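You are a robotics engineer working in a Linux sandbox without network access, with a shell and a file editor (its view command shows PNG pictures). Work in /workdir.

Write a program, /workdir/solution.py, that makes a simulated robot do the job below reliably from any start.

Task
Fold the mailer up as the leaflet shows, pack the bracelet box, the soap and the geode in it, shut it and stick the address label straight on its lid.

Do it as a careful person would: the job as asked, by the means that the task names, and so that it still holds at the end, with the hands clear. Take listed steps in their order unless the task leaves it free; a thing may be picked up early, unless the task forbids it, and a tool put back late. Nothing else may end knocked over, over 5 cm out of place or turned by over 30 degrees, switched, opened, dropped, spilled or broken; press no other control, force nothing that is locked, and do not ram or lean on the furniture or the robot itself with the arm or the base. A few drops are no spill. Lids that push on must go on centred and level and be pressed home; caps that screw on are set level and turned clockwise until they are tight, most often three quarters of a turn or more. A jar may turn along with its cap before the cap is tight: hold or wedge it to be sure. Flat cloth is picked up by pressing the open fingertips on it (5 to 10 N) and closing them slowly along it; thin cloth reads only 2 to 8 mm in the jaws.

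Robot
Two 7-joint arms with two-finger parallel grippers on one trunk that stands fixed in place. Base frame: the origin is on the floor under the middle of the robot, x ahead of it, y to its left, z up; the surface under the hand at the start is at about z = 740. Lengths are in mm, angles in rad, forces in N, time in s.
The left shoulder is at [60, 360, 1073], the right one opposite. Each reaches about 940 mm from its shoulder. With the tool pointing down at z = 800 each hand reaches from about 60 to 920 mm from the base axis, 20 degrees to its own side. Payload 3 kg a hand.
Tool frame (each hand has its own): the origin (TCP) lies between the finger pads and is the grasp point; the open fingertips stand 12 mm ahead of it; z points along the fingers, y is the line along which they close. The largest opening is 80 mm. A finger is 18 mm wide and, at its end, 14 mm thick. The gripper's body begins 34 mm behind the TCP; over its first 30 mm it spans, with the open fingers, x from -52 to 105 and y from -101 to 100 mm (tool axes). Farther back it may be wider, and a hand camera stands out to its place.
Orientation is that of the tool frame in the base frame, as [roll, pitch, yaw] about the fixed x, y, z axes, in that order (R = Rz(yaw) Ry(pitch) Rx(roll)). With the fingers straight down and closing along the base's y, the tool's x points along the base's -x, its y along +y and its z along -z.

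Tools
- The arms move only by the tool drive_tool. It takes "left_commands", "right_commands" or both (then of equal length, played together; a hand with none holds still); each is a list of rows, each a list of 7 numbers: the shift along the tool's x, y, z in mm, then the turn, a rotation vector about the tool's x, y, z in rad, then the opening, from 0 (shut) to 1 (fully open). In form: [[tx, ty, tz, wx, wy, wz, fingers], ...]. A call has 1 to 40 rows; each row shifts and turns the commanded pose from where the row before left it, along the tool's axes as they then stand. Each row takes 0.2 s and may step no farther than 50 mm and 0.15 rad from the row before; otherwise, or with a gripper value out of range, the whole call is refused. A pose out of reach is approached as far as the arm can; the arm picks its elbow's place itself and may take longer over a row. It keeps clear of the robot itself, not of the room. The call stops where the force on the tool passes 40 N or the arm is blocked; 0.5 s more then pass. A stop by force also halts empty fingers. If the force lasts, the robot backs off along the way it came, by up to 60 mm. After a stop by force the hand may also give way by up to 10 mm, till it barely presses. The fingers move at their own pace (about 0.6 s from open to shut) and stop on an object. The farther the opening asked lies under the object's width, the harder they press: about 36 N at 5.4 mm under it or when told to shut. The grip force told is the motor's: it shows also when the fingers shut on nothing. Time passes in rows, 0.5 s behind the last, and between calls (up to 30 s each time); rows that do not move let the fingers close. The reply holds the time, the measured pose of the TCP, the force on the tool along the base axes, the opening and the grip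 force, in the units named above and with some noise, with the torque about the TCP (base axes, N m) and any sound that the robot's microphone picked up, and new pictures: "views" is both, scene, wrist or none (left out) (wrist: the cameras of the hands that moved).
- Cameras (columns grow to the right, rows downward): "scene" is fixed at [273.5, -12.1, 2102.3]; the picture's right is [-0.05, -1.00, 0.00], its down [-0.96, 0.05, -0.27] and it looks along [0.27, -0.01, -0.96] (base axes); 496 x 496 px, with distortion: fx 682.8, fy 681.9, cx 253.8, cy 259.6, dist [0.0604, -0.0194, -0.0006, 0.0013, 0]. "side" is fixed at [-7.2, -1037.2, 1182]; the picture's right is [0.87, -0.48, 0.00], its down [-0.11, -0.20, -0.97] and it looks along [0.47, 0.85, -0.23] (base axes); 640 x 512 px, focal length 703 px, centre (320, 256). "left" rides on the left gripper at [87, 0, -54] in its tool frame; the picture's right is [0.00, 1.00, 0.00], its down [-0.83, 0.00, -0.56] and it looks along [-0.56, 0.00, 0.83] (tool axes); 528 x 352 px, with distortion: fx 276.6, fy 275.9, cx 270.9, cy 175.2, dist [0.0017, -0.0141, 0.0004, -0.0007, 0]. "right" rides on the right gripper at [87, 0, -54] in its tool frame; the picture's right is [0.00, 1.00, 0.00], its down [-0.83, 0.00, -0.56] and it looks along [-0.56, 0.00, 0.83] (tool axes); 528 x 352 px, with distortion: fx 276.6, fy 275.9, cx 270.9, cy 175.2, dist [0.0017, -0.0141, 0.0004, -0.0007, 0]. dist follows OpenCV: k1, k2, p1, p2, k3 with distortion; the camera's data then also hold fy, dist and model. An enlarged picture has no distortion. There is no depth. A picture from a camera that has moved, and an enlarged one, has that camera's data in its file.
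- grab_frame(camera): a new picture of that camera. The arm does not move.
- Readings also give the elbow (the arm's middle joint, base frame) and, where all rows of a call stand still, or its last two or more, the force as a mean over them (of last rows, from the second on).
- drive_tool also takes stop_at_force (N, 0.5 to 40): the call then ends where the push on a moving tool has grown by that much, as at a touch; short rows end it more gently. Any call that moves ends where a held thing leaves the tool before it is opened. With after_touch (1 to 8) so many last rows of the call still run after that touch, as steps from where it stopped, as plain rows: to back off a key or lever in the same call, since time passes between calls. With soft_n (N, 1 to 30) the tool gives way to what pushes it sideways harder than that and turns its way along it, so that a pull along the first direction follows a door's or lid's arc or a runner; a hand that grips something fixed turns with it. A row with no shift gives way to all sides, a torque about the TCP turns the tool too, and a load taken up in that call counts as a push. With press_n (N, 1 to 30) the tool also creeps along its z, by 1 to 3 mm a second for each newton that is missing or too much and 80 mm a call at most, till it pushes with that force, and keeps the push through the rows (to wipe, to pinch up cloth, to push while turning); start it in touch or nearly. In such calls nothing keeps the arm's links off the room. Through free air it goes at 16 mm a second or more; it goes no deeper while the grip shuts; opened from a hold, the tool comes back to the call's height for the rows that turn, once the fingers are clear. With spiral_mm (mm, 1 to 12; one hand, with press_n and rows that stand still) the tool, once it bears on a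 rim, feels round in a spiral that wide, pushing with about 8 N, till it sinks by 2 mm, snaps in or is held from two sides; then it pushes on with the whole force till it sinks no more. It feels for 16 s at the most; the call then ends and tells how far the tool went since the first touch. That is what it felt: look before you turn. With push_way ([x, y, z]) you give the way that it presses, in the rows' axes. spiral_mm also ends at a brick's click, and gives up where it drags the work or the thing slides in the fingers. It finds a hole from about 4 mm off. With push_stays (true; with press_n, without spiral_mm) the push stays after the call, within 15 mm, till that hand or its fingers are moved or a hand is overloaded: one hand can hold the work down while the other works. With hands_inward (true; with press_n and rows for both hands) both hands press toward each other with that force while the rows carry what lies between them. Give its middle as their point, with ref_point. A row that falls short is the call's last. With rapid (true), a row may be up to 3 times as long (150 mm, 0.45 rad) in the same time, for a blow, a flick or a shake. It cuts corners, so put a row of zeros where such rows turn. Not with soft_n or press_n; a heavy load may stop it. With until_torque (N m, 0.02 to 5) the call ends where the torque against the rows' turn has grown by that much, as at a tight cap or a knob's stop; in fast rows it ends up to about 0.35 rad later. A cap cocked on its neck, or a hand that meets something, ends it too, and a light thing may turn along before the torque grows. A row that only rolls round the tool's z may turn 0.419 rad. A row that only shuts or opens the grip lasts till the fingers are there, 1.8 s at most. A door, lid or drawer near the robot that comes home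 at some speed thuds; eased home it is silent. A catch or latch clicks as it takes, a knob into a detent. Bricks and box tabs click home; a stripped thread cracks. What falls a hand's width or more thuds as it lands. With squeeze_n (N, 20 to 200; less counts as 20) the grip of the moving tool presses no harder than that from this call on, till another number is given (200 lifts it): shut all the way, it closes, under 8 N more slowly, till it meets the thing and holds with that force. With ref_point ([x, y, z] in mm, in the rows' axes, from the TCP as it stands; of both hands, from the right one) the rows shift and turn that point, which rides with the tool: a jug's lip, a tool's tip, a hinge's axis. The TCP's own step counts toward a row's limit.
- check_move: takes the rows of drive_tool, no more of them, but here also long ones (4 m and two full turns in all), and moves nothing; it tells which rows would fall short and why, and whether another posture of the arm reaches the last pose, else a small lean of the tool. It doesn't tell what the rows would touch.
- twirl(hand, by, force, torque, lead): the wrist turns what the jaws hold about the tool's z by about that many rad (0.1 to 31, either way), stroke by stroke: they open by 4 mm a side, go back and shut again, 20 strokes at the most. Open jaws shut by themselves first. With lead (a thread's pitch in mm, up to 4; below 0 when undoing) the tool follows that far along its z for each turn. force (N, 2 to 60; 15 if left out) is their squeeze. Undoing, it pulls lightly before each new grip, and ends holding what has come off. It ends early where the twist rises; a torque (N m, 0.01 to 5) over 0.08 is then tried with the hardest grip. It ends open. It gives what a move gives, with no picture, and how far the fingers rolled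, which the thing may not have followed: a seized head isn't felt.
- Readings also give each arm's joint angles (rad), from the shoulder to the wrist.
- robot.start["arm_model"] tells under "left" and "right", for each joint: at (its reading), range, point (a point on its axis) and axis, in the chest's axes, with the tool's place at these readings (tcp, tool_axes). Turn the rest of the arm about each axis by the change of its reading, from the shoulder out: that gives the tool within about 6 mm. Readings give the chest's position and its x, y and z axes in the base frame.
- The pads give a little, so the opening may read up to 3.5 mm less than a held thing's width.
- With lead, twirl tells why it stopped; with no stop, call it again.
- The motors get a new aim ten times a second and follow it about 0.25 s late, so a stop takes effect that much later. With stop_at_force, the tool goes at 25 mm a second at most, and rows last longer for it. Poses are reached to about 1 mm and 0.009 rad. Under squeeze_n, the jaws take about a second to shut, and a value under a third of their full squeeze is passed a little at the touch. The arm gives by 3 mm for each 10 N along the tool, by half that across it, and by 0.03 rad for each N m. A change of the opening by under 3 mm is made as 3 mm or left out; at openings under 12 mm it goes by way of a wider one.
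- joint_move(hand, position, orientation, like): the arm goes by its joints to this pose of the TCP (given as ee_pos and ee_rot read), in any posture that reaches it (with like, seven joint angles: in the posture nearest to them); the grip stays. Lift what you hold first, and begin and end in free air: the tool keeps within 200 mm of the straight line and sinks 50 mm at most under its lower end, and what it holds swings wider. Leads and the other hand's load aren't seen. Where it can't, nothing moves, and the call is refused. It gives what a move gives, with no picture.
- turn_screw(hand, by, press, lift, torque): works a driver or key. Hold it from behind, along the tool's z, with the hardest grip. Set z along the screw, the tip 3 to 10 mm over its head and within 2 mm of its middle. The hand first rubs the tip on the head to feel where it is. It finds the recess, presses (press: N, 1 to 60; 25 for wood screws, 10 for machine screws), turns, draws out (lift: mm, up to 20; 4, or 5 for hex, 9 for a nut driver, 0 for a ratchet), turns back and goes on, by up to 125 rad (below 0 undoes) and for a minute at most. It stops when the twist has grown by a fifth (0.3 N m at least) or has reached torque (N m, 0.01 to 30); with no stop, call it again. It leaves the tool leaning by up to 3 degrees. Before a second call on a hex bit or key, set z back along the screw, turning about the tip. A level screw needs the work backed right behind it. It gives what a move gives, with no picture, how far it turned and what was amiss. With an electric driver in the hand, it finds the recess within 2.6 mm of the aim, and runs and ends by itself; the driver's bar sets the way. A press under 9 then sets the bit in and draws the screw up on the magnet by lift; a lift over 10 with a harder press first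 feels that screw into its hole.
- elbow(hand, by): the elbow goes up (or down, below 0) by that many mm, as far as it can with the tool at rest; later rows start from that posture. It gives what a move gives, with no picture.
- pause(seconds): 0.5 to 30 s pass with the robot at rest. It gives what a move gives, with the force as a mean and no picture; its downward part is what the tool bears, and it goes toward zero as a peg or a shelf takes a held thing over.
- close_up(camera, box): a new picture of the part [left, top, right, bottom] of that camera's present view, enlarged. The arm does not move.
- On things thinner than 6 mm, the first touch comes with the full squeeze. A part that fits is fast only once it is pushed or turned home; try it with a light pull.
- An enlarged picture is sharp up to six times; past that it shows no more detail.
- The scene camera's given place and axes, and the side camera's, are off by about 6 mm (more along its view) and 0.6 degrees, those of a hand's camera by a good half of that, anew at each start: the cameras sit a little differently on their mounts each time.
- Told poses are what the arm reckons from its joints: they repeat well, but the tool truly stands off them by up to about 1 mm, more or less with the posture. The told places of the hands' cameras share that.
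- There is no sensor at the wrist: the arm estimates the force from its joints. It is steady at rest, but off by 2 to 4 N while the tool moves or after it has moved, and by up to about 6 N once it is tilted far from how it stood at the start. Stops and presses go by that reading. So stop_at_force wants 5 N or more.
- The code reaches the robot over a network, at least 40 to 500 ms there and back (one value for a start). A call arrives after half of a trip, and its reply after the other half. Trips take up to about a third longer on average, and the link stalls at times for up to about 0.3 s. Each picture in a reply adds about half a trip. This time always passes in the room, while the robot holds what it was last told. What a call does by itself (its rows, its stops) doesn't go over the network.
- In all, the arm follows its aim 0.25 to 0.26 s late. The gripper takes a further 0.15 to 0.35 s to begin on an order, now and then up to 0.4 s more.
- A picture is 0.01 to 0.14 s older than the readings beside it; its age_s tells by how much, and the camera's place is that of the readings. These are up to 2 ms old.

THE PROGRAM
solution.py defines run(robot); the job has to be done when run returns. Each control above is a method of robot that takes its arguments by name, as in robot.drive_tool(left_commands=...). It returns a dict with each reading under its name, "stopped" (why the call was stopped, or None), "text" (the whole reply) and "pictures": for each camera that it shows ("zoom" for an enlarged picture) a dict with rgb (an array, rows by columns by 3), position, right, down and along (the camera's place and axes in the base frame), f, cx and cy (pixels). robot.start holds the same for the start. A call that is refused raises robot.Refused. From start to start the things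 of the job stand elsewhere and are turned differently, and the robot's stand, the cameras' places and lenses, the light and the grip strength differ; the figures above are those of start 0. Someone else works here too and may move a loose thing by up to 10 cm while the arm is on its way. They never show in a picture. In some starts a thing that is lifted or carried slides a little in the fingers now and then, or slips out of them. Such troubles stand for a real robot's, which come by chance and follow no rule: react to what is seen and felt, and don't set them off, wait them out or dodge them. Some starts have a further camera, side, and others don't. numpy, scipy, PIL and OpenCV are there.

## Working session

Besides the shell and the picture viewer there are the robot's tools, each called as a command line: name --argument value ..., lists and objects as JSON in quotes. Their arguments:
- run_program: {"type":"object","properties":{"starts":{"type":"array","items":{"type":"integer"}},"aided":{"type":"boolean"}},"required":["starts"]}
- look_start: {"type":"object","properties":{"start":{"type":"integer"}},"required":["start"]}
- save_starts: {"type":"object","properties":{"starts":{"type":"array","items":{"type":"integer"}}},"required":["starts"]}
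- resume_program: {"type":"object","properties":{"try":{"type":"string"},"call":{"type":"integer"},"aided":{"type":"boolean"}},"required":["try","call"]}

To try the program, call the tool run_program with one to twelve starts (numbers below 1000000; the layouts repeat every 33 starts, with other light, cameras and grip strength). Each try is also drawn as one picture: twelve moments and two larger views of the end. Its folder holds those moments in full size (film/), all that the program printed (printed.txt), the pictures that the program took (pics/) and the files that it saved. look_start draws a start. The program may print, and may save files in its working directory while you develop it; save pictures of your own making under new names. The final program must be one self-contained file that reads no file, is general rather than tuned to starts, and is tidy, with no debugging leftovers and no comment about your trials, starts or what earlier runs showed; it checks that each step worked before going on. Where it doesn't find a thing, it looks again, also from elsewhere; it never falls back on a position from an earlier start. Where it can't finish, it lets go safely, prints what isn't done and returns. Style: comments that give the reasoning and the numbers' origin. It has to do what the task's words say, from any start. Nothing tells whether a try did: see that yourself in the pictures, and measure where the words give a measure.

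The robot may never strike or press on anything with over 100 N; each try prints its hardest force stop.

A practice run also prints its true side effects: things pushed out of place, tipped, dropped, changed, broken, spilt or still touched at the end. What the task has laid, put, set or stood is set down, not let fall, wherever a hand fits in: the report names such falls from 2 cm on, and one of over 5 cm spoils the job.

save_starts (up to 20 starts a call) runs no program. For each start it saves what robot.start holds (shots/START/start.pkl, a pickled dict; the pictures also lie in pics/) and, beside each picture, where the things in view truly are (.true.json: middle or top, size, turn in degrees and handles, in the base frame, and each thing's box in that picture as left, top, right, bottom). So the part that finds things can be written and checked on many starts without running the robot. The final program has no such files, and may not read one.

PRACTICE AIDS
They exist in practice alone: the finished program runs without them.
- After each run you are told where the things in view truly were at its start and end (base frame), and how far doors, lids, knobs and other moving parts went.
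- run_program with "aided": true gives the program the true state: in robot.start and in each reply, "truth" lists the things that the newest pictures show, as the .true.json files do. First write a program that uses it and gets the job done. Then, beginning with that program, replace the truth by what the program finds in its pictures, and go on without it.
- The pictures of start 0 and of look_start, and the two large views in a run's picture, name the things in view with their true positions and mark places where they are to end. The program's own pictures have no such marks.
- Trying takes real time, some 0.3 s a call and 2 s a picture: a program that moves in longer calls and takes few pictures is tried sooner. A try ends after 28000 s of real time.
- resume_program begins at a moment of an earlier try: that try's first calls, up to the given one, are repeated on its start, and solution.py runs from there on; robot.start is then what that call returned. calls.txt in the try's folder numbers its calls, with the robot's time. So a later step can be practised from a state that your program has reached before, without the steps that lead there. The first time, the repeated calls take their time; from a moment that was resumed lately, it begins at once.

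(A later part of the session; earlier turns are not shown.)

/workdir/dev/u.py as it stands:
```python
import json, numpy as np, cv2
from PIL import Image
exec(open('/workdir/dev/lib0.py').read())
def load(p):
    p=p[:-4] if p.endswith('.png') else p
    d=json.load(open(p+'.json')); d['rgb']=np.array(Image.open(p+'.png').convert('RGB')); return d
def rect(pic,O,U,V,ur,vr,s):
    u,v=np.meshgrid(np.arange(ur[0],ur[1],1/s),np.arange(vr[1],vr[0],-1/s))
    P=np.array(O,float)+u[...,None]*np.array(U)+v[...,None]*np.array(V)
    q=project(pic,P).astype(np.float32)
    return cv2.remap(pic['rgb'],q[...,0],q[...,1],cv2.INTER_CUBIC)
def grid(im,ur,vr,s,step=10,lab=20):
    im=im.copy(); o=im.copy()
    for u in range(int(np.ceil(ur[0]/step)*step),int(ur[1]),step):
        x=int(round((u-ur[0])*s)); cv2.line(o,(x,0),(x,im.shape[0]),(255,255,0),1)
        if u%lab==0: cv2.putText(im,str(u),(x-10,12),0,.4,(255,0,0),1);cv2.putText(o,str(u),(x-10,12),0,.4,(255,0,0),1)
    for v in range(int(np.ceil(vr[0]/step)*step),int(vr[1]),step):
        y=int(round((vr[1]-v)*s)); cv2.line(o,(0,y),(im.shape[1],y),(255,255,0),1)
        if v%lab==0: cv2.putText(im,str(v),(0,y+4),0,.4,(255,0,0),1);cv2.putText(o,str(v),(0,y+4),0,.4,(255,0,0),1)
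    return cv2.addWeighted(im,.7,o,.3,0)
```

```bash
cd /workdir; ls dev runs | head -100; cat dev/lib0.py
```

```text
dev:
e1.py
e2.py
e3.py
e4.py
e5.py
e6.py
e7.py
e8.py
geo.py
lay.py
lib0.py
mont.py
u.py

runs:
002_start0
003_start0
004_start0
005_start0
006_start0
007_start0
008_start0
009_start0
010_start0
011_start0
012_start7
013_start7
014_start7
015_start7
016_start7
018_start3
019_start3
020_start3
021_start17
022_start17
023_start17
024_start17
025_start17
026_start17
027_start17
028_start17
029_start17
030_start17
031_start17
032_start17
import numpy as np, time, os, sys
from scipy.spatial.transform import Rotation as Rot
np.set_printoptions(precision=1, suppress=True, linewidth=200)
def T(p, R):
    M=np.eye(4); M[:3,:3]=R; M[:3,3]=p; return M
def Rz(a): return Rot.from_euler('z',a,degrees=True).as_matrix()
def Ry(a): return Rot.from_euler('y',a,degrees=True).as_matrix()
def Rx(a): return Rot.from_euler('x',a,degrees=True).as_matrix()
DOWN=np.diag([-1.,1,-1])
class Bot:
    def __init__(s, robot):
        s.r=robot; s.last=robot.start
        s.open={h:robot.start[h+'_opening']/80 for h in ('left','right')}
        s.truth={}
        s.cmd={h:s.pose(h) for h in ('left','right')}
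        s.note(robot.start)
    def note(s,r):
        s.last={**s.last,**r}
        for t in r.get('truth') or []: s.truth[t['name']]=t
        return r
    def pose(s,h):
        return T(s.last[h+'_ee_pos'], Rot.from_euler('xyz',s.last[h+'_ee_rot']).as_matrix())
    def rows(s,A,B,n,o):
        out=[]; rv=Rot.from_matrix(A[:3,:3].T@B[:3,:3]).as_rotvec()/n
        d=(B[:3,3]-A[:3,3])/n; R=A[:3,:3]
        for i in range(n):
            out.append([*map(float,R.T@d),*map(float,rv),float(np.clip(o,0,1))]); R=R@Rot.from_rotvec(rv).as_matrix()
        return out
    def go(s,left=None,right=None,step=40,rstep=0.12,lo=None,ro=None,**kw):
        paths={h:(p if isinstance(p,list) else [p]) for h,p in (('left',left),('right',right)) if p is not None}
        if lo is not None: s.open['left']=lo/80
        if ro is not None: s.open['right']=ro/80
        cur={h:s.cmd[h] for h in paths}; rows={h:[] for h in paths}
        for i in range(max(len(p) for p in paths.values())):
            n=1; nxt={h:p[min(i,len(p)-1)] for h,p in paths.items()}
            for h in paths:
                n=max(n,int(np.ceil(np.linalg.norm(nxt[h][:3,3]-cur[h][:3,3])/step)),int(np.ceil(Rot.from_matrix(cur[h][:3,:3].T@nxt[h][:3,:3]).magnitude()/rstep)))
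            for h in paths: rows[h]+=s.rows(cur[h],nxt[h],n,s.open[h])
            cur=nxt
        N=len(next(iter(rows.values())))
        for k in range(0,N,40):
            r=s.note(s.r.drive_tool(**{h+'_commands':rows[h][k:k+40] for h in rows},**kw))
            if r['stopped']: print('STOP',r['stopped'][:70]); break
        extra=[l for l in r['text'].split('\n') if not l.startswith(('stops so far','time','left_','right_','chest','left joints','right joints'))]
        if extra and not r['stopped']: print('TXT',' / '.join(extra)[:300])
        for h in paths: s.cmd[h]=s.pose(h) if r['stopped'] or 'press_n' in kw else cur[h]
        return r
    def pic(s,c): return s.note(s.r.grab_frame(camera=c))['pictures'][c]
    def zoom(s,c,box): return s.note(s.r.close_up(camera=c,box=[float(b) for b in box]))['pictures']['zoom']
    def say(s,tag=''):
        r=s.last
        print(tag,'t',r['time'],*[f"| {h[0]} {np.array(r[h+'_ee_pos'])} F {np.array(r[h+'_force'])} o {r[h+'_opening']}" for h in ('left','right')])
    def angles(s):
        print('   ', ', '.join(f"{t['name'][7:]} {t['now']:.0f}" for t in s.last.get('truth') or [] if 'now' in t), [ (t['centre'],t['yaw'],t.get('tilt')) for t in s.last.get('truth') or [] if t['name']=='mailer'])
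def project(pic,P):
    d=np.asarray(P,float)-pic['position']; z=d@np.array(pic['along']); x=d@np.array(pic['right'])/z; y=d@np.array(pic['down'])/z
    k=pic.get('dist')
    if k is not None:
        r2=x*x+y*y; g=1+k[0]*r2+k[1]*r2*r2+k[4]*r2**3
        x,y=x*g+2*k[2]*x*y+k[3]*(r2+2*x*x), y*g+k[2]*(r2+2*y*y)+2*k[3]*x*y
    return np.stack([pic['f']*x+pic['cx'],pic.get('fy',pic['f'])*y+pic['cy']],-1)
def zoom_at(b,cam,P,half):
    pic=b.r.start['pictures'][cam] if cam in b.r.start.get('pictures',{}) else b.pic(cam)
    c=project(pic,P)
    return b.zoom(cam,[c[0]-half,c[1]-half,c[0]+half,c[1]+half])
def ori(z,x):
    z=np.array(z,float); z/=np.linalg.norm(z); x=np.array(x,float); x-=z*(x@z); x/=np.linalg.norm(x)
    return np.c_[x,np.cross(z,x),z]
def tip(p,R,off=(0,0,12)):
    return T(np.array(p,float)-R@np.array(off,float),R)
sind=lambda a:np.sin(np.radians(a)); cosd=lambda a:np.cos(np.radians(a))
M0=T([581,-15,740],Rz(-92.15))
def snap(b,P,half=70,cam='side'):
    zoom_at(b,cam,P,half); b.angles()
def ang(b,*names):
    d={t['name'][7:]:t['now'] for t in b.last.get('truth') or [] if 'now' in t}
    m=[(t['centre'],t['yaw'],t.get('tilt')) for t in b.last.get('truth') or [] if t['name']=='mailer']
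    return ' '.join(f"{n}={d.get(n)}" for n in names)+f' {m}'
def st(b,h,M,off=(0,0,12)):
    return f"{h[0]} {(np.linalg.inv(M)@b.pose(h)@[*off,1])[:3]} F {M[:3,:3].T@b.last[h+'_force']}"
def truthM(b):
    t=b.truth['mailer']; return T([*t['centre'][:2],740],Rz(t['yaw']))
SH={'outer wall':'o','wall top':'t','inner wall':'i','front wall':'F','back wall':'B','front ear':'fe','back ear':'be','lid wing':'w','lid':'L','left ':'l','right ':'r'}
def look(b,P=None,half=130,cam='scene'):
    zoom_at(b,cam,P if P is not None else b.truth['mailer']['centre'],half)
    d=[]
    for t in b.last.get('truth') or []:
        if 'now' in t:
            n=t['name'][7:]
            for k,v in SH.items(): n=n.replace(k,v)
            if abs(t['now'])>0.4: d.append(f"{n}={t['now']:.0f}")
    m=[(t['centre'],t['yaw'],t.get('tilt')) for t in b.last.get('truth') or [] if t['name']=='mailer']
    return ' '.join(sorted(d))+f' {m}'
def O(cam,lean_to=0,lean=0):
    """hand pointing down, camera towards azimuth cam, its top leant towards azimuth lean_to"""
    return Rot.from_rotvec(np.radians(lean)*np.array([-sind(lean_to),cosd(lean_to),0])).as_matrix()@Rz(cam-180)@DOWN
def low(p,R,o=0):
    """pose whose lowest fingertip edge (x side) is at height p[2], tip centre over p[:2]"""
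    return tip([p[0],p[1],p[2]+max(0,7*abs(R[2,0])+0*R[2,2]-1)+(o/2+14)*abs(R[2,1])],R)
def lead(p,R,d,o=80):
    """pose with the outer bottom edge of the finger that faces direction d at p"""
    return tip(p,R,(0,np.sign(R[:,1]@np.array(d,float))*(o/2+14),12))
def chain(L,K,g,F):
    a=np.zeros(len(L))
    for _ in range(300):
        c=np.cumsum(a); m=np.cumsum((np.array(L)*np.sin(c+np.radians(g)))[::-1])[::-1]*F
        a+=0.3*(m/np.array(K)-a)
    c=np.cumsum(a); return np.degrees(a),L@np.cos(c),L@np.sin(c)
def via(b,h,P,z=900):
    """waypoints: up, across, down"""
    A=b.cmd[h].copy(); B=P.copy(); A[2,3]=max(A[2,3],z); B[2,3]=max(B[2,3],z); return [A,B,P]
def up(P,d): Q=P.copy(); Q[2,3]+=d; return Q
def azim(R): return np.degrees(np.arctan2(R[1,0],R[0,0]))
def arc(h,s,L,a,d=0,pre=0):
    """(coordinate,z) of the point on a flap's outer face d short of its edge; hinge at h, flap towards s"""
    if a<90: return h+s*(L*cosd(a)+1.5*sind(a)-pre), max(0.6,1.5+L*sind(a)-1.5*cosd(a)-d)
    return h+s*((L-d)*cosd(a)+1.5*sind(a)-pre), 1.5+(L-d)*sind(a)-1.5*cosd(a)
itp=lambda a,*k: float(np.interp(a,k[0::2],k[1::2]))
def sync(b):
    for h in ('left','right'): b.cmd[h]=b.pose(h)
def hinges(b,cams=('scene',)):
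    d={}; m=''
    for c in cams:
        for t in b.note(b.r.grab_frame(camera=c)).get('truth') or []:
            if 'now' in t:
                n=t['name'][7:]
                for k,v in SH.items(): n=n.replace(k,v)
                d[n.replace(' flap','')]=t['now']
            if t['name']=='mailer': m=f"[{t['centre'][0]:.0f},{t['centre'][1]:.0f},{t['centre'][2]:.0f} y{t['yaw']:.0f} t{t['tilt']}]"
    b.ang=d
    return ' '.join(f'{n}={v:.0f}' for n,v in sorted(d.items()) if abs(v)>1.4 or n in 'BL')+' '+m
def land(b,dz=(20,12,7),**P):
    b.go(**{h:[up(p,d) for d in dz] for h,p in P.items()},step=25); b.go(**P,step=1.5)
def shift_good(b,c,az,to,h='left'):
    P=tip([c[0],c[1],744],O(az)); Q=tip([to[0],to[1],744.5],O(az))
    b.go(**{h:up(P,100)},lo=80); land(b,**{h:P}); b.go(**{h:P},lo=0,squeeze_n=20); print('grip',b.last[h+'_opening'],b.last[h+'_grip_force'])
    b.go(**{h:[up(P,60),up(Q,60)]}); land(b,**{h:Q}); b.go(**{h:Q},lo=80); b.go(**{h:up(Q,100)})
```

```bash
cd /workdir; cat dev/geo.py; echo ------; cat dev/e5.py; echo ------; cat dev/e6.py; echo -----; cat dev/e7.py; echo -----; cat dev/e8.py
```

```text
import numpy as np, cv2, pickle
from scipy.spatial import cKDTree
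exec(open('/workdir/dev/u.py').read())
# panel: parent, hinge point, outward direction, outline (flat coordinates)
def panels():
    P={'base':(None,None,None,[(-93,-54),(93,-54),(93,54),(-93,54)]),
       'F':('base',(0,-54),(0,-1),[(-90.5,-54),(90.5,-54),(90.5,-111.5),(-90.5,-111.5)]),
       'B':('base',(0,54),(0,1),[(-90.5,54),(90.5,54),(90.5,111.5),(-90.5,111.5)]),
       'L':('B',(0,111.5),(0,1),[(-82.5,111.5),(82.5,111.5),(82.5,215.5),(-82.5,215.5)]),
       'tuck':('L',(0,215.5),(0,1),[(-77,215.5),(77,215.5),(77,245),(75.5,253),(71,260),(63,265.2),(53,266.8),(-53,266.8),(-63,265.2),(-71,260),(-75.5,253),(-77,245)])}
    for n,s in (('r',1),('l',-1)):
        m=lambda q:[(s*u,v) for u,v in q]
        ear=[(90,56.8),(135.2,56.8),(139.2,61),(139.2,93.5),(114.3,107.7),(90,109.3)]
        P[n+'be']=('B',(s*90,0),(s,0),m(ear)); P[n+'fe']=('F',(s*90,0),(s,0),m([(u,-v) for u,v in ear]))
        P[n+'w']=('L',(s*81.3,0),(s,0),m([(81.3,114),(89.7,115.2),(97.7,118.8),(105.4,124.5),(114.5,134),(123.5,146.5),(130.4,158.5),(130.4,191.5),(81.3,209.2)]))
        P[n+'o']=('base',(s*93,0),(s,0),m([(93,-55.3),(151,-55.3),(151,55.3),(93,55.3)]))
        P[n+'t']=(n+'o',(s*151,0),(s,0),m([(151,-51.2),(158,-51),(158,51),(151,51.2)]))
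        P[n+'i']=(n+'t',(s*158,0),(s,0),m([(158,-51),(213.2,-47.9),(213.2,47.9),(158,51)]))
    return P
PAN=panels()
def frames(A):
    F={}
    for n,(par,h,d,_) in PAN.items():
        if par is None: F[n]=np.eye(4); continue
        R=Rot.from_rotvec(np.cross([*d,0],[0,0,1])*np.radians(A.get(n,0))).as_matrix(); p=np.array([*h,1.5])
        F[n]=F[par]@T(p-R@p,R)
    return F
def ap(M,p): return np.asarray(p,float)@M[:3,:3].T+M[:3,3]
def _fill(q,st=3):
    q=np.array(q,np.float32); g=np.stack(np.meshgrid(np.arange(q[:,0].min(),q[:,0].max(),st*2),np.arange(q[:,1].min(),q[:,1].max(),st*2)),-1).reshape(-1,2)
    g=[p for p in g if cv2.pointPolygonTest(q,tuple(map(float,p)),False)>0]
    for a,b in zip(q,np.roll(q,-1,0)): g+=list(np.linspace(a,b,int(np.linalg.norm(b-a)/st)+2))
    return np.c_[np.array(g),np.full(len(g),1.5)]
PTS={n:_fill(p[3]) for n,p in PAN.items()}
def hand_boxes(o):
    B={'body':(T([0,0,-50],np.eye(3)),(21,97,15)),'body2':(T([0,0,-85],np.eye(3)),(27,101,20)),
       'cam':(T([92,0,-67],Ry(-34)),(13,13,13)),'stalk':(T([55,0,-90],Ry(-30)),(35,5,5)),'box':(T([-40,0,-73],np.eye(3)),(12,15,19)),
       'lump':(T([3,-55,-135],np.eye(3)),(32,30,18))}
    for s in (1,-1):
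        B['tip%+d'%s]=(T([0,s*(o/2+7),2],np.eye(3)),(9,7,10)); B['knuckle%+d'%s]=(T([0,s*(o/2+17),-24],np.eye(3)),(10,8,10))
    return B
LUMP=-1
def sdbox(M,h,p):
    q=np.abs((p-M[:3,3])@M[:3,:3])-h
def sdcap(a,b,r,p):
    d=b-a; t=np.clip((p-a)@d/(d@d),0,1); return np.linalg.norm(p-a-t[:,None]*d,axis=1)-r
def hand_sd(H,o,p):
    D={n:sdbox(H@M,np.array(h),p) for n,(M,h) in hand_boxes(o).items()}
    D['flange']=sdcap(ap(H,[0,0,-150]),ap(H,[0,0,-170]),43,p); D['wrist']=sdcap(ap(H,[0,0,-205]),ap(H,[0,0,-240]),47,p)
    return D
def hand_pts(H,o):
    out={}
    for n,(M,h) in hand_boxes(o).items():
        g=np.stack(np.meshgrid(*[np.linspace(-a,a,max(2,int(a/4)+1)) for a in h]),-1).reshape(-1,3); out[n]=ap(H@M,g)
    a=np.linspace(0,6.28,20)
    out['flange']=ap(H,[(r*np.cos(t),r*np.sin(t),z) for t in a for r,z in ((43,-115),(43,-140),(43,-170),(47,-200),(47,-240),(40,-285))])
    return out
def clear(H,o,A,skip=(),lim=8,table=True):
    """near pairs between a hand (mailer frame) and the blank / table"""
    F=frames(A); out=[]
    for n in PAN:
        for k,d in hand_sd(H,o,ap(F[n],PTS[n])).items():
            if d.min()-1.5<lim and not any(s in (n,k,k[:3]+':'+n) for s in skip): out.append((round(float(d.min()-1.5)),k,n))
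    if table:
        for k,p in hand_pts(H,o).items():
            if p[:,2].min()<lim and not k.startswith('tip'): out.append((round(float(p[:,2].min())),k,'table'))
    return sorted(out)
def hh(H1,o1,H2,o2):
    return min((round(float(d.min())),k,n) for n,p in hand_pts(H2,o2).items() for k,d in hand_sd(H1,o1,p).items())
AM=pickle.load(open('/workdir/shots/0/start.pkl','rb'))['arm_model']
def fk(h,q):
    m=AM[h]; M=T([0,0,1073.2],np.eye(3)); pts=[]; ax=[]
    for i in range(7):
        p=np.array(m['point'][i]); a=np.array(m['axis'][i]); pts.append(ap(M,p)); ax.append(M[:3,:3]@a)
        R=Rot.from_rotvec(a*(q[i]-m['at'][i])).as_matrix(); M=M@T(p-R@p,R)
    return M@T(m['tcp'],np.array(m['tool_axes']).T),np.array(pts),np.array(ax)
def ik(h,H,q=None,n=150):
    m=AM[h]; q=np.array(m['at'] if q is None else q); lo,hi=np.array(m['range']).T
    for i in range(n):
        M,p,a=fk(h,q); e=np.r_[(H[:3,3]-M[:3,3])/300,Rot.from_matrix(H[:3,:3]@M[:3,:3].T).as_rotvec()]
        if np.linalg.norm(e)<1e-3 and i>5: break
        J=np.r_[np.cross(a,M[:3,3]-p).T/300,a.T]; Ji=J.T@np.linalg.inv(J@J.T+1e-3*np.eye(6))
        c=(q-(lo+hi)/2)/((hi-lo)/2); dq=Ji@e-(np.eye(7)-Ji@J)@(c**5)*0.3
        q=np.clip(q+dq*min(1,.25/np.abs(dq).max()),lo,hi)
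    return q,np.linalg.norm(e)*300
def draw(A,hands,views=((0,2),(1,2),(0,1)),s=1.0,size=(520,380),c=(0,40,110)):
    F=frames(A); ims=[]
    for i,j in views:
        im=np.full((size[1],size[0],3),255,np.uint8)
        px=lambda p:np.c_[(p[:,i]-c[i])*s+size[0]/2,size[1]/2-(p[:,j]-c[j])*s].astype(np.int32)
        if j==2: y=int(size[1]/2+c[2]*s); cv2.line(im,(0,y),(size[0],y),(150,100,50),1)
        for n in PAN: cv2.polylines(im,[px(ap(F[n],np.c_[PAN[n][3],np.full(len(PAN[n][3]),1.5)]))],True,(0,140,140),2)
        for (H,o),col in zip(hands,((200,0,0),(0,0,200))):
            for p in hand_pts(H,o).values(): cv2.polylines(im,[cv2.convexHull(px(p))],True,col,1)
        ims.append(im)
    return np.hstack(ims)
------
def carry(b,M,M1,eR,eL,aR,aL,pre=2):
    """eR,eL: points on opposite edges; closed fingers' flat sides squeeze them"""
    d=np.subtract(eL,eR)*1.; d/=np.linalg.norm(d)
    def P(M,z,out):
        return {h:M@tip([*(np.array(e)+s*d*(14+out)),z],O(a)) for h,e,a,s in (('right',eR,aR,-1),('left',eL,aL,1))}
    p=P(M,120,10); b.go(**{h:via(b,h,p[h],870) for h in p},lo=0,ro=0); b.go(**P(M,8,10),step=20); b.go(**P(M,1,10),step=3); b.go(**P(M,1,-pre),step=3); b.say('squeezed')
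    a0,a1=azim(M),azim(M1); n=int(abs(a1-a0)/4)+3
    ps=[P(T(M[:3,3]+(M1[:3,3]-M[:3,3])*t,Rz(a0+(a1-a0)*t)),1,-pre) for t in np.linspace(0,1,n+1)[1:]]
    b.go(left=[p['left'] for p in ps],right=[p['right'] for p in ps]); b.say()
    b.go(**P(M1,1,6),step=4); b.go(**P(M1,80,6))
def run(robot):
    b=Bot(robot); M=truthM(b)
    def rep(t,h='right',cam='scene'): print(t,b.last['time'],st(b,h,M),look(b,cam=cam))
    M1=T([570,-60,740],Rz(-50))
    carry(b,M,M1,(139.2,78),(-139.2,78),-90,-90); M=M1; rep('caged'); M=truthM(b)
    M1=T([580,-95,740],Rz(0))
    carry(b,M,M1,(25,-111.5),(25,266.8),180,180); M=M1; rep('caged'); M=truthM(b)
    # a: L holds, R lifts the front wall
    H=lambda z: M@low([0,38,z],O(90,90,20),80)
    Rr=O(180); E=lambda a,pre: M@lead([25,-54-57.5*cosd(a)+pre*cosd(a),0.3+(57.5-pre*0.3)*sind(a)],Rr,[0,1,0])
    b.go(left=H(60),right=up(E(0,-8),60),lo=80,ro=80); b.go(left=H(7),right=up(E(0,-8),6),step=20); b.go(left=H(-3),right=E(0,-8),step=1.5); rep('hold','left')
    b.go(right=E(0,5),step=2); rep('pre')
    for a in (10,30,50,70,85):
        b.go(right=[E(x,5) for x in np.linspace(a-(10 if a==10 else 15),a,4)[1:]]); rep(a)
------
def run(robot):
    b=Bot(robot); M=truthM(b); b.open=dict(left=0,right=0)
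    def rep(t,cam='scene'): print(t,b.last['time'],st(b,'right',M),st(b,'left',M),look(b,cam=cam))
    R0=O(180)
    def E(h,s,L,a,pre,dz=0):
        return M@lead([25,h+s*((L-pre)*cosd(a)+.9*sind(a)),1.5+(L-pre)*sind(a)-.9*cosd(a)+dz],R0,[0,-s,0],0)
    F=lambda a,pre,dz=0:E(-54,-1,57.5,a,pre,dz); K=lambda a,pre,dz=0:E(54,1,212.8,a,pre,dz)
    def U(h,s,L,a,d,lean):
        R=O(90*s,90*s,lean); e=np.array([h+s*(L*cosd(a)+1.5*sind(a)),1.5+L*sind(a)-1.5*cosd(a)]); c=max(a,90-lean)
        return M@tip([0,*(e-d*np.array([s*cosd(c),sind(c)]))],R,(-8,0,12))
    H=lambda s,v,z,lean=20: M@tip([0,v,z],O(90*s,90*s,lean),(8,0,12))
    def feel(h,f):
        f0=np.array(b.last[h+'_force']); 
        for p in np.arange(-2,6,.75):
            b.go(**{h:f(0,p)}); d=abs((M[:3,:3].T@(b.last[h+'_force']-f0))[1]); print(f'{p}:{d:.1f}',end=' ')
            if d>5.5: return p
    b.go(left=[up(H(1,30,0),80),H(1,30,6)],right=[F(0,-8,60),F(0,-8,6)],lo=80,step=25); b.go(left=H(1,30,-8),right=F(0,-4),step=1.5); rep('hold')
    p=feel('right',F)
    for A in ((3,7,12,18),(25,32,39,45)): b.go(right=[F(a,p) for a in A]); rep('F')
    robot.pause(seconds=2)
    b.go(right=[F(a,p) for a in (38,30)]+[F(28,-8),F(28,-8,60)],step=15); rep('free')
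    S=U(-54,-1,70,17,8,26)
    b.go(right=[up(S,70),S],ro=80,step=25)
    for A in ((20,28,36,44,52,60),(68,76,84,92,100),(108,116,124,131,137,141)):
        b.go(right=[U(-54,-1,57.5,a,itp(a,20,8,140,12),itp(a,20,26,60,35)) for a in A]); rep(A[-1])
    robot.pause(seconds=5)
    b.go(right=[U(-54,-1,57.5,a,10,35) for a in (130,115,100,85,70)]); rep('back')
-----
def run(robot):
    b=Bot(robot); M=T([580,-95,740],Rz(-2)); b.open=dict(left=1,right=1)
    def rep(t,c=('right','scene')): print(t,b.last['time'],st(b,'left',M),hinges(b,c))
    R0=O(180)
    def E(h,s,L,a,pre,dz=0):
        return M@lead([25,h+s*((L-pre)*cosd(a)+.9*sind(a)),1.5+(L-pre)*sind(a)-.9*cosd(a)+dz],R0,[0,-s,0],80)
    K=lambda a,pre,dz=0:E(215.5,1,51.3,a,pre,dz)
    H=lambda s,v,z,lean=20: M@tip([0,v,z],O(90*s,90*s,lean),(8,0,12))
    U=lambda v,z,lean: M@tip([0,v,z],O(90,90,lean),(-8,0,12))
    b.go(left=up(b.cmd['left'],90),right=up(b.cmd['right'],70)); sync(b)
    shift_good(b,(590,311),87,(700,430))
    b.go(left=K(0,-8,90),right=H(-1,-22,110,22)); b.go(right=H(-1,145,110,22)); land(b,left=K(0,-6),right=H(-1,145,2,22)); b.go(right=H(-1,145,-8,22),step=2.5)
    b.go(left=K(0,2),step=1.5); rep('pre')
    for A in ((3,7,12,18),(24,30,36,42,48)): b.go(left=[K(a,2) for a in A]); rep('K')
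    robot.pause(seconds=2)
    b.go(left=[K(a,2) for a in (42,36,30)]+[K(28,-10),K(28,-15,40)],step=15); rep('free')
    b.go(right=[H(-1,145,110,22),H(-1,-22,110,12)]); land(b,right=H(-1,-22,2,12)); b.go(right=H(-1,-22,-8,12),step=2.5)
    b.go(left=[U(285,70,26),U(274,20,24),U(272,10,24),U(260,10,24)],lo=80,step=25); rep('under')
    Q=lambda a,r: U(54+r*cosd(a),r*sind(a),itp(r*sind(a),11,26,45,45))
    for ps in ([(5,205),(8,202),(12,198)],[(18,194),(24,190),(30,186)],[(38,183),(46,180)],[(54,177),(62,174)],[(70,170),(78,165)],[(82,130),(82,100)],[(80,70),(78,48)]):
        b.go(left=[Q(*p) for p in ps],step=15); rep(ps[-1])
-----
def run(robot):
    b=Bot(robot); M=T([580,-95,740],Rz(-2)); b.open=dict(left=1,right=1)
    def rep(t,c=('right','scene')): print(t,b.last['time'],st(b,'left',M),hinges(b,c))
    U=lambda v,z,lean: M@tip([0,v,z],O(90,90,lean),(-8,0,12))
    Q=lambda a,r,top=50: U(54+r*cosd(a),r*sind(a),min(top,itp(r*sind(a),11,24,45,43,58,50)))
    H=lambda s,v,z,lean=20: M@tip([0,v,z],O(90*s,90*s,lean),(8,0,12))
    b.cmd['right']=H(-1,-22,-8,12); b.go(right=H(-1,-22,20,12),step=10); land(b,right=H(-1,-28,2,18)); b.go(right=H(-1,-28,-9,18),step=2.5); b.say()
    for ps in ([(5,205),(8,202),(12,198),(18,195),(24,192),(30,189),(38,186),(46,184),(54,183),(62,182),(70,182),(78,182),(86,182),(94,182)],
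               [(a,182) for a in (80,65,50,38,30)],[(28,125)],[(a,125) for a in (36,44,52,60,68,76,82)],[(84,100,45),(84,72,45)],[(92,62,45),(100,54,45),(108,52,45)],[(116,51,45),(124,50,45)],[(131,49,42),(137,48,40),(142,47,38)]):
        b.go(left=[Q(*p) for p in ps],step=15); rep(ps[-1])
    robot.pause(seconds=5); b.say()
    b.go(left=[Q(a,50,42) for a in (130,115,100,85,70)]+[Q(50,70,42)],step=15); rep('back')
```

View /workdir/start0/pics/000_scene.png

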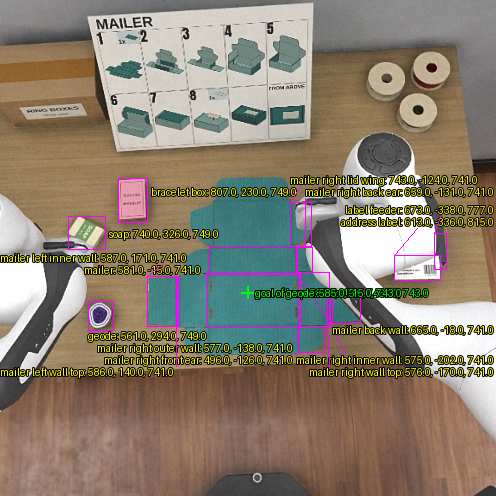

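View /workdir/start0/pics/000_side.png

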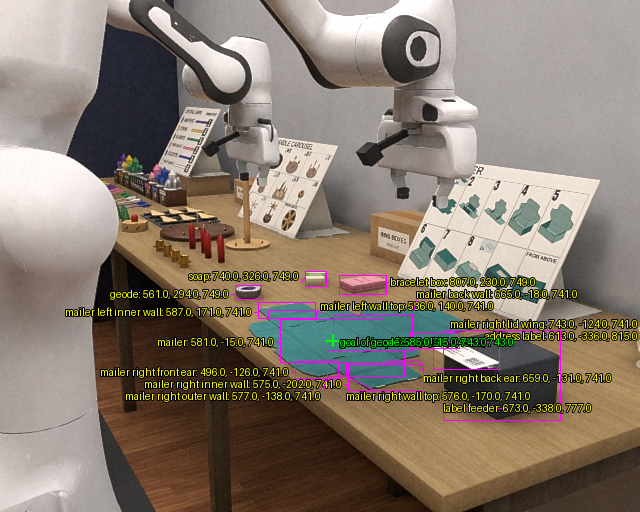

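```bash
cd /workdir; ls; ls runs/032_start17 runs/032_start17/pics runs/032_start17/film; tail -20 runs/032_start17/printed.txt | cut -c1-260; cat dev/u.py dev/mont.py dev/lay.py; ls *.png /tmp/*.png 2>/dev/null
```

```text
dev
pics
runs
shots
solution.py
start0
runs/032_start17:
calls.txt
film
film.png
pics
printed.txt
solution.py

runs/032_start17/film:
00_135s.png
01_142s.png
02_151s.png
03_152s.png
04_157s.png
05_159s.png
06_166s.png
07_168s.png
08_170s.png
09_172s.png
10_181s.png
11_181s.png

runs/032_start17/pics:
117_right.json
117_right.png
118_scene.json
118_scene.png
120_right.json
120_right.png
121_scene.json
121_scene.png
123_right.json
123_right.png
124_scene.json
124_scene.png
126_right.json
126_right.png
127_scene.json
127_scene.png
129_right.json
129_right.png
130_scene.json
130_scene.png
132_right.json
132_right.png
133_scene.json
133_scene.png
135_right.json
135_right.png
136_scene.json
136_scene.png
138_right.json
138_right.png
139_scene.json
139_scene.png
142_right.json
142_right.png
143_scene.json
143_scene.png
 t 145.4 | l [589.1 178.2 758.7] F [ 1.1  1.4 -2.7] o 79.4 | r [ 579.  -118.5  756.9] F [-7.7 -5.2 28.1] o 79.4
(94, 182) 151.3 l [ -1.   46.8 175.4] F [0.5 0.2 0.2] B=84 F=82 L=10 tuck=28 [580,-96,741 y-2 t0]
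(30, 182) 156.1 l [ -0.4 216.5  85.7] F [ 2.6 -1.4  0.4] B=38 F=82 L=1 tuck=24 [580,-96,741 y-2 t0]
(28, 125) 158.6 l [ -1.3 169.4  52.7] F [ 0.9  1.9 -0.3] B=43 F=82 L=1 tuck=24 [580,-96,741 y-2 t0]
(82, 125) 162.8 l [ -0.4  77.4 117.6] F [ 3.2  2.4 -1.5] B=80 F=82 L=5 tuck=24 [580,-96,741 y-2 t0]
(84, 72, 45) 165.1 l [-0.5 68.1 66. ] F [2.3 3.7 0.5] B=85 F=82 L=3 tuck=24 [581,-96,741 y-2 t0]
(108, 52, 45) 167.2 l [-0.4 45.1 44.9] F [1.6 5.4 2.1] B=109 F=82 L=0 [581,-96,741 y-2 t0]
(124, 50, 45) 169.2 l [ 0.2 34.7 38.5] F [0.2 9.  5.6] B=123 F=82 L=-16 [581,-96,741 y-2 t0]
(142, 47, 38) 171.3 l [ 0.6 26.1 32.5] F [-1.7  8.7 17.3] B=136 F=82 L=-48 lbe=-3 rbe=-3 [581,-96,741 y-2 t0]
 t 171.3 | l [581.7 -62.2 782.4] F [-1.4  8.8 17.3] o 79.4 | r [ 579.9 -118.3  757.1] F [-5.1 -3.9 26.4] o 79.4
back 180.0 l [ -1.1 104.9  49.2] F [ 2.1  0.8 -1.6] B=81 F=82 L=-22 tuck=19 [581,-96,741 y-2 t0]
import json, numpy as np, cv2
from PIL import Image
exec(open('/workdir/dev/lib0.py').read())
def load(p):
    p=p[:-4] if p.endswith('.png') else p
    d=json.load(open(p+'.json')); d['rgb']=np.array(Image.open(p+'.png').convert('RGB')); return d
def rect(pic,O,U,V,ur,vr,s):
    u,v=np.meshgrid(np.arange(ur[0],ur[1],1/s),np.arange(vr[1],vr[0],-1/s))
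    P=np.array(O,float)+u[...,None]*np.array(U)+v[...,None]*np.array(V)
    q=project(pic,P).astype(np.float32)
    return cv2.remap(pic['rgb'],q[...,0],q[...,1],cv2.INTER_CUBIC)
def grid(im,ur,vr,s,step=10,lab=20):
    im=im.copy(); o=im.copy()
    for u in range(int(np.ceil(ur[0]/step)*step),int(ur[1]),step):
        x=int(round((u-ur[0])*s)); cv2.line(o,(x,0),(x,im.shape[0]),(255,255,0),1)
        if u%lab==0: cv2.putText(im,str(u),(x-10,12),0,.4,(255,0,0),1);cv2.putText(o,str(u),(x-10,12),0,.4,(255,0,0),1)
    for v in range(int(np.ceil(vr[0]/step)*step),int(vr[1]),step):
        y=int(round((vr[1]-v)*s)); cv2.line(o,(0,y),(im.shape[1],y),(255,255,0),1)
        if v%lab==0: cv2.putText(im,str(v),(0,y+4),0,.4,(255,0,0),1);cv2.putText(o,str(v),(0,y+4),0,.4,(255,0,0),1)
    return cv2.addWeighted(im,.7,o,.3,0)
import sys
from PIL import Image
# usage: mont.py out cols scale files...
out,cols,sc=sys.argv[1],int(sys.argv[2]),float(sys.argv[3])
ims=[Image.open(f).convert('RGB') for f in sys.argv[4:]]
ims=[i.resize((int(i.width*sc),int(i.height*sc)),Image.LANCZOS) for i in ims]
w=max(i.width for i in ims); h=max(i.height for i in ims)
W=Image.new('RGB',(w*cols,h*((len(ims)+cols-1)//cols)))
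for k,im in enumerate(ims): W.paste(im,((k%cols)*w,(k//cols)*h))
W.save(out)
exec(open('/workdir/dev/geo.py').read())
import glob
def truth(s):
    d={}
    for f in glob.glob(f'/workdir/shots/{s}/pics/*.true.json'):
        j=json.load(open(f))
        for t in (j if isinstance(j,list) else j['things']): d[t['name']]=t
    return d
if __name__=='__main__':
    ims=[]
    for s in range(20):
        d=truth(s); p=load(f'/workdir/shots/{s}/pics/000_scene')
        im=rect(p,[0,0,740],[0,-1,0],[1,0,0],(-700,650),(200,1100),0.28); im=np.ascontiguousarray(im)
        for x in range(300,1100,100): cv2.line(im,(0,int((1100-x)*.28)),(6,int((1100-x)*.28)),(255,0,0),1)
        cv2.putText(im,str(s),(10,14),0,.5,(255,0,0),2); ims.append(im)
        print(s,*[f"{n[:4]} {d[n]['centre'][0]:.0f},{d[n]['centre'][1]:.0f},{d[n]['yaw']:.0f} |" for n in ('mailer','address label','bracelet box','soap','geode') if n in d])
    Image.fromarray(np.vstack([np.hstack(ims[i:i+4]) for i in range(0,20,4)])).save('/workdir/pics/m.png')
```

```bash
cd /workdir; ls pics; python3 dev/mont.py pics/m.png 2 1.0 runs/032_start17/film/11_181s.png runs/032_start17/pics/143_scene.png; grep -l close_up runs/*/calls.txt | head -3; ls runs/002_start0/pics | head -30
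```

```text
all.png
leaf.png
m.png
m2.png
runs/002_start0/calls.txt
runs/003_start0/calls.txt
runs/004_start0/calls.txt
000_left.json
000_left.png
000_right.json
000_right.png
000_scene.json
000_scene.png
000_side.json
000_side.png
001_zoom.json
001_zoom.png
002_zoom.json
002_zoom.png
003_zoom.json
003_zoom.png
004_zoom.json
004_zoom.png
005_zoom.json
005_zoom.png
006_zoom.json
006_zoom.png
007_zoom.json
007_zoom.png
008_zoom.json
008_zoom.png
```

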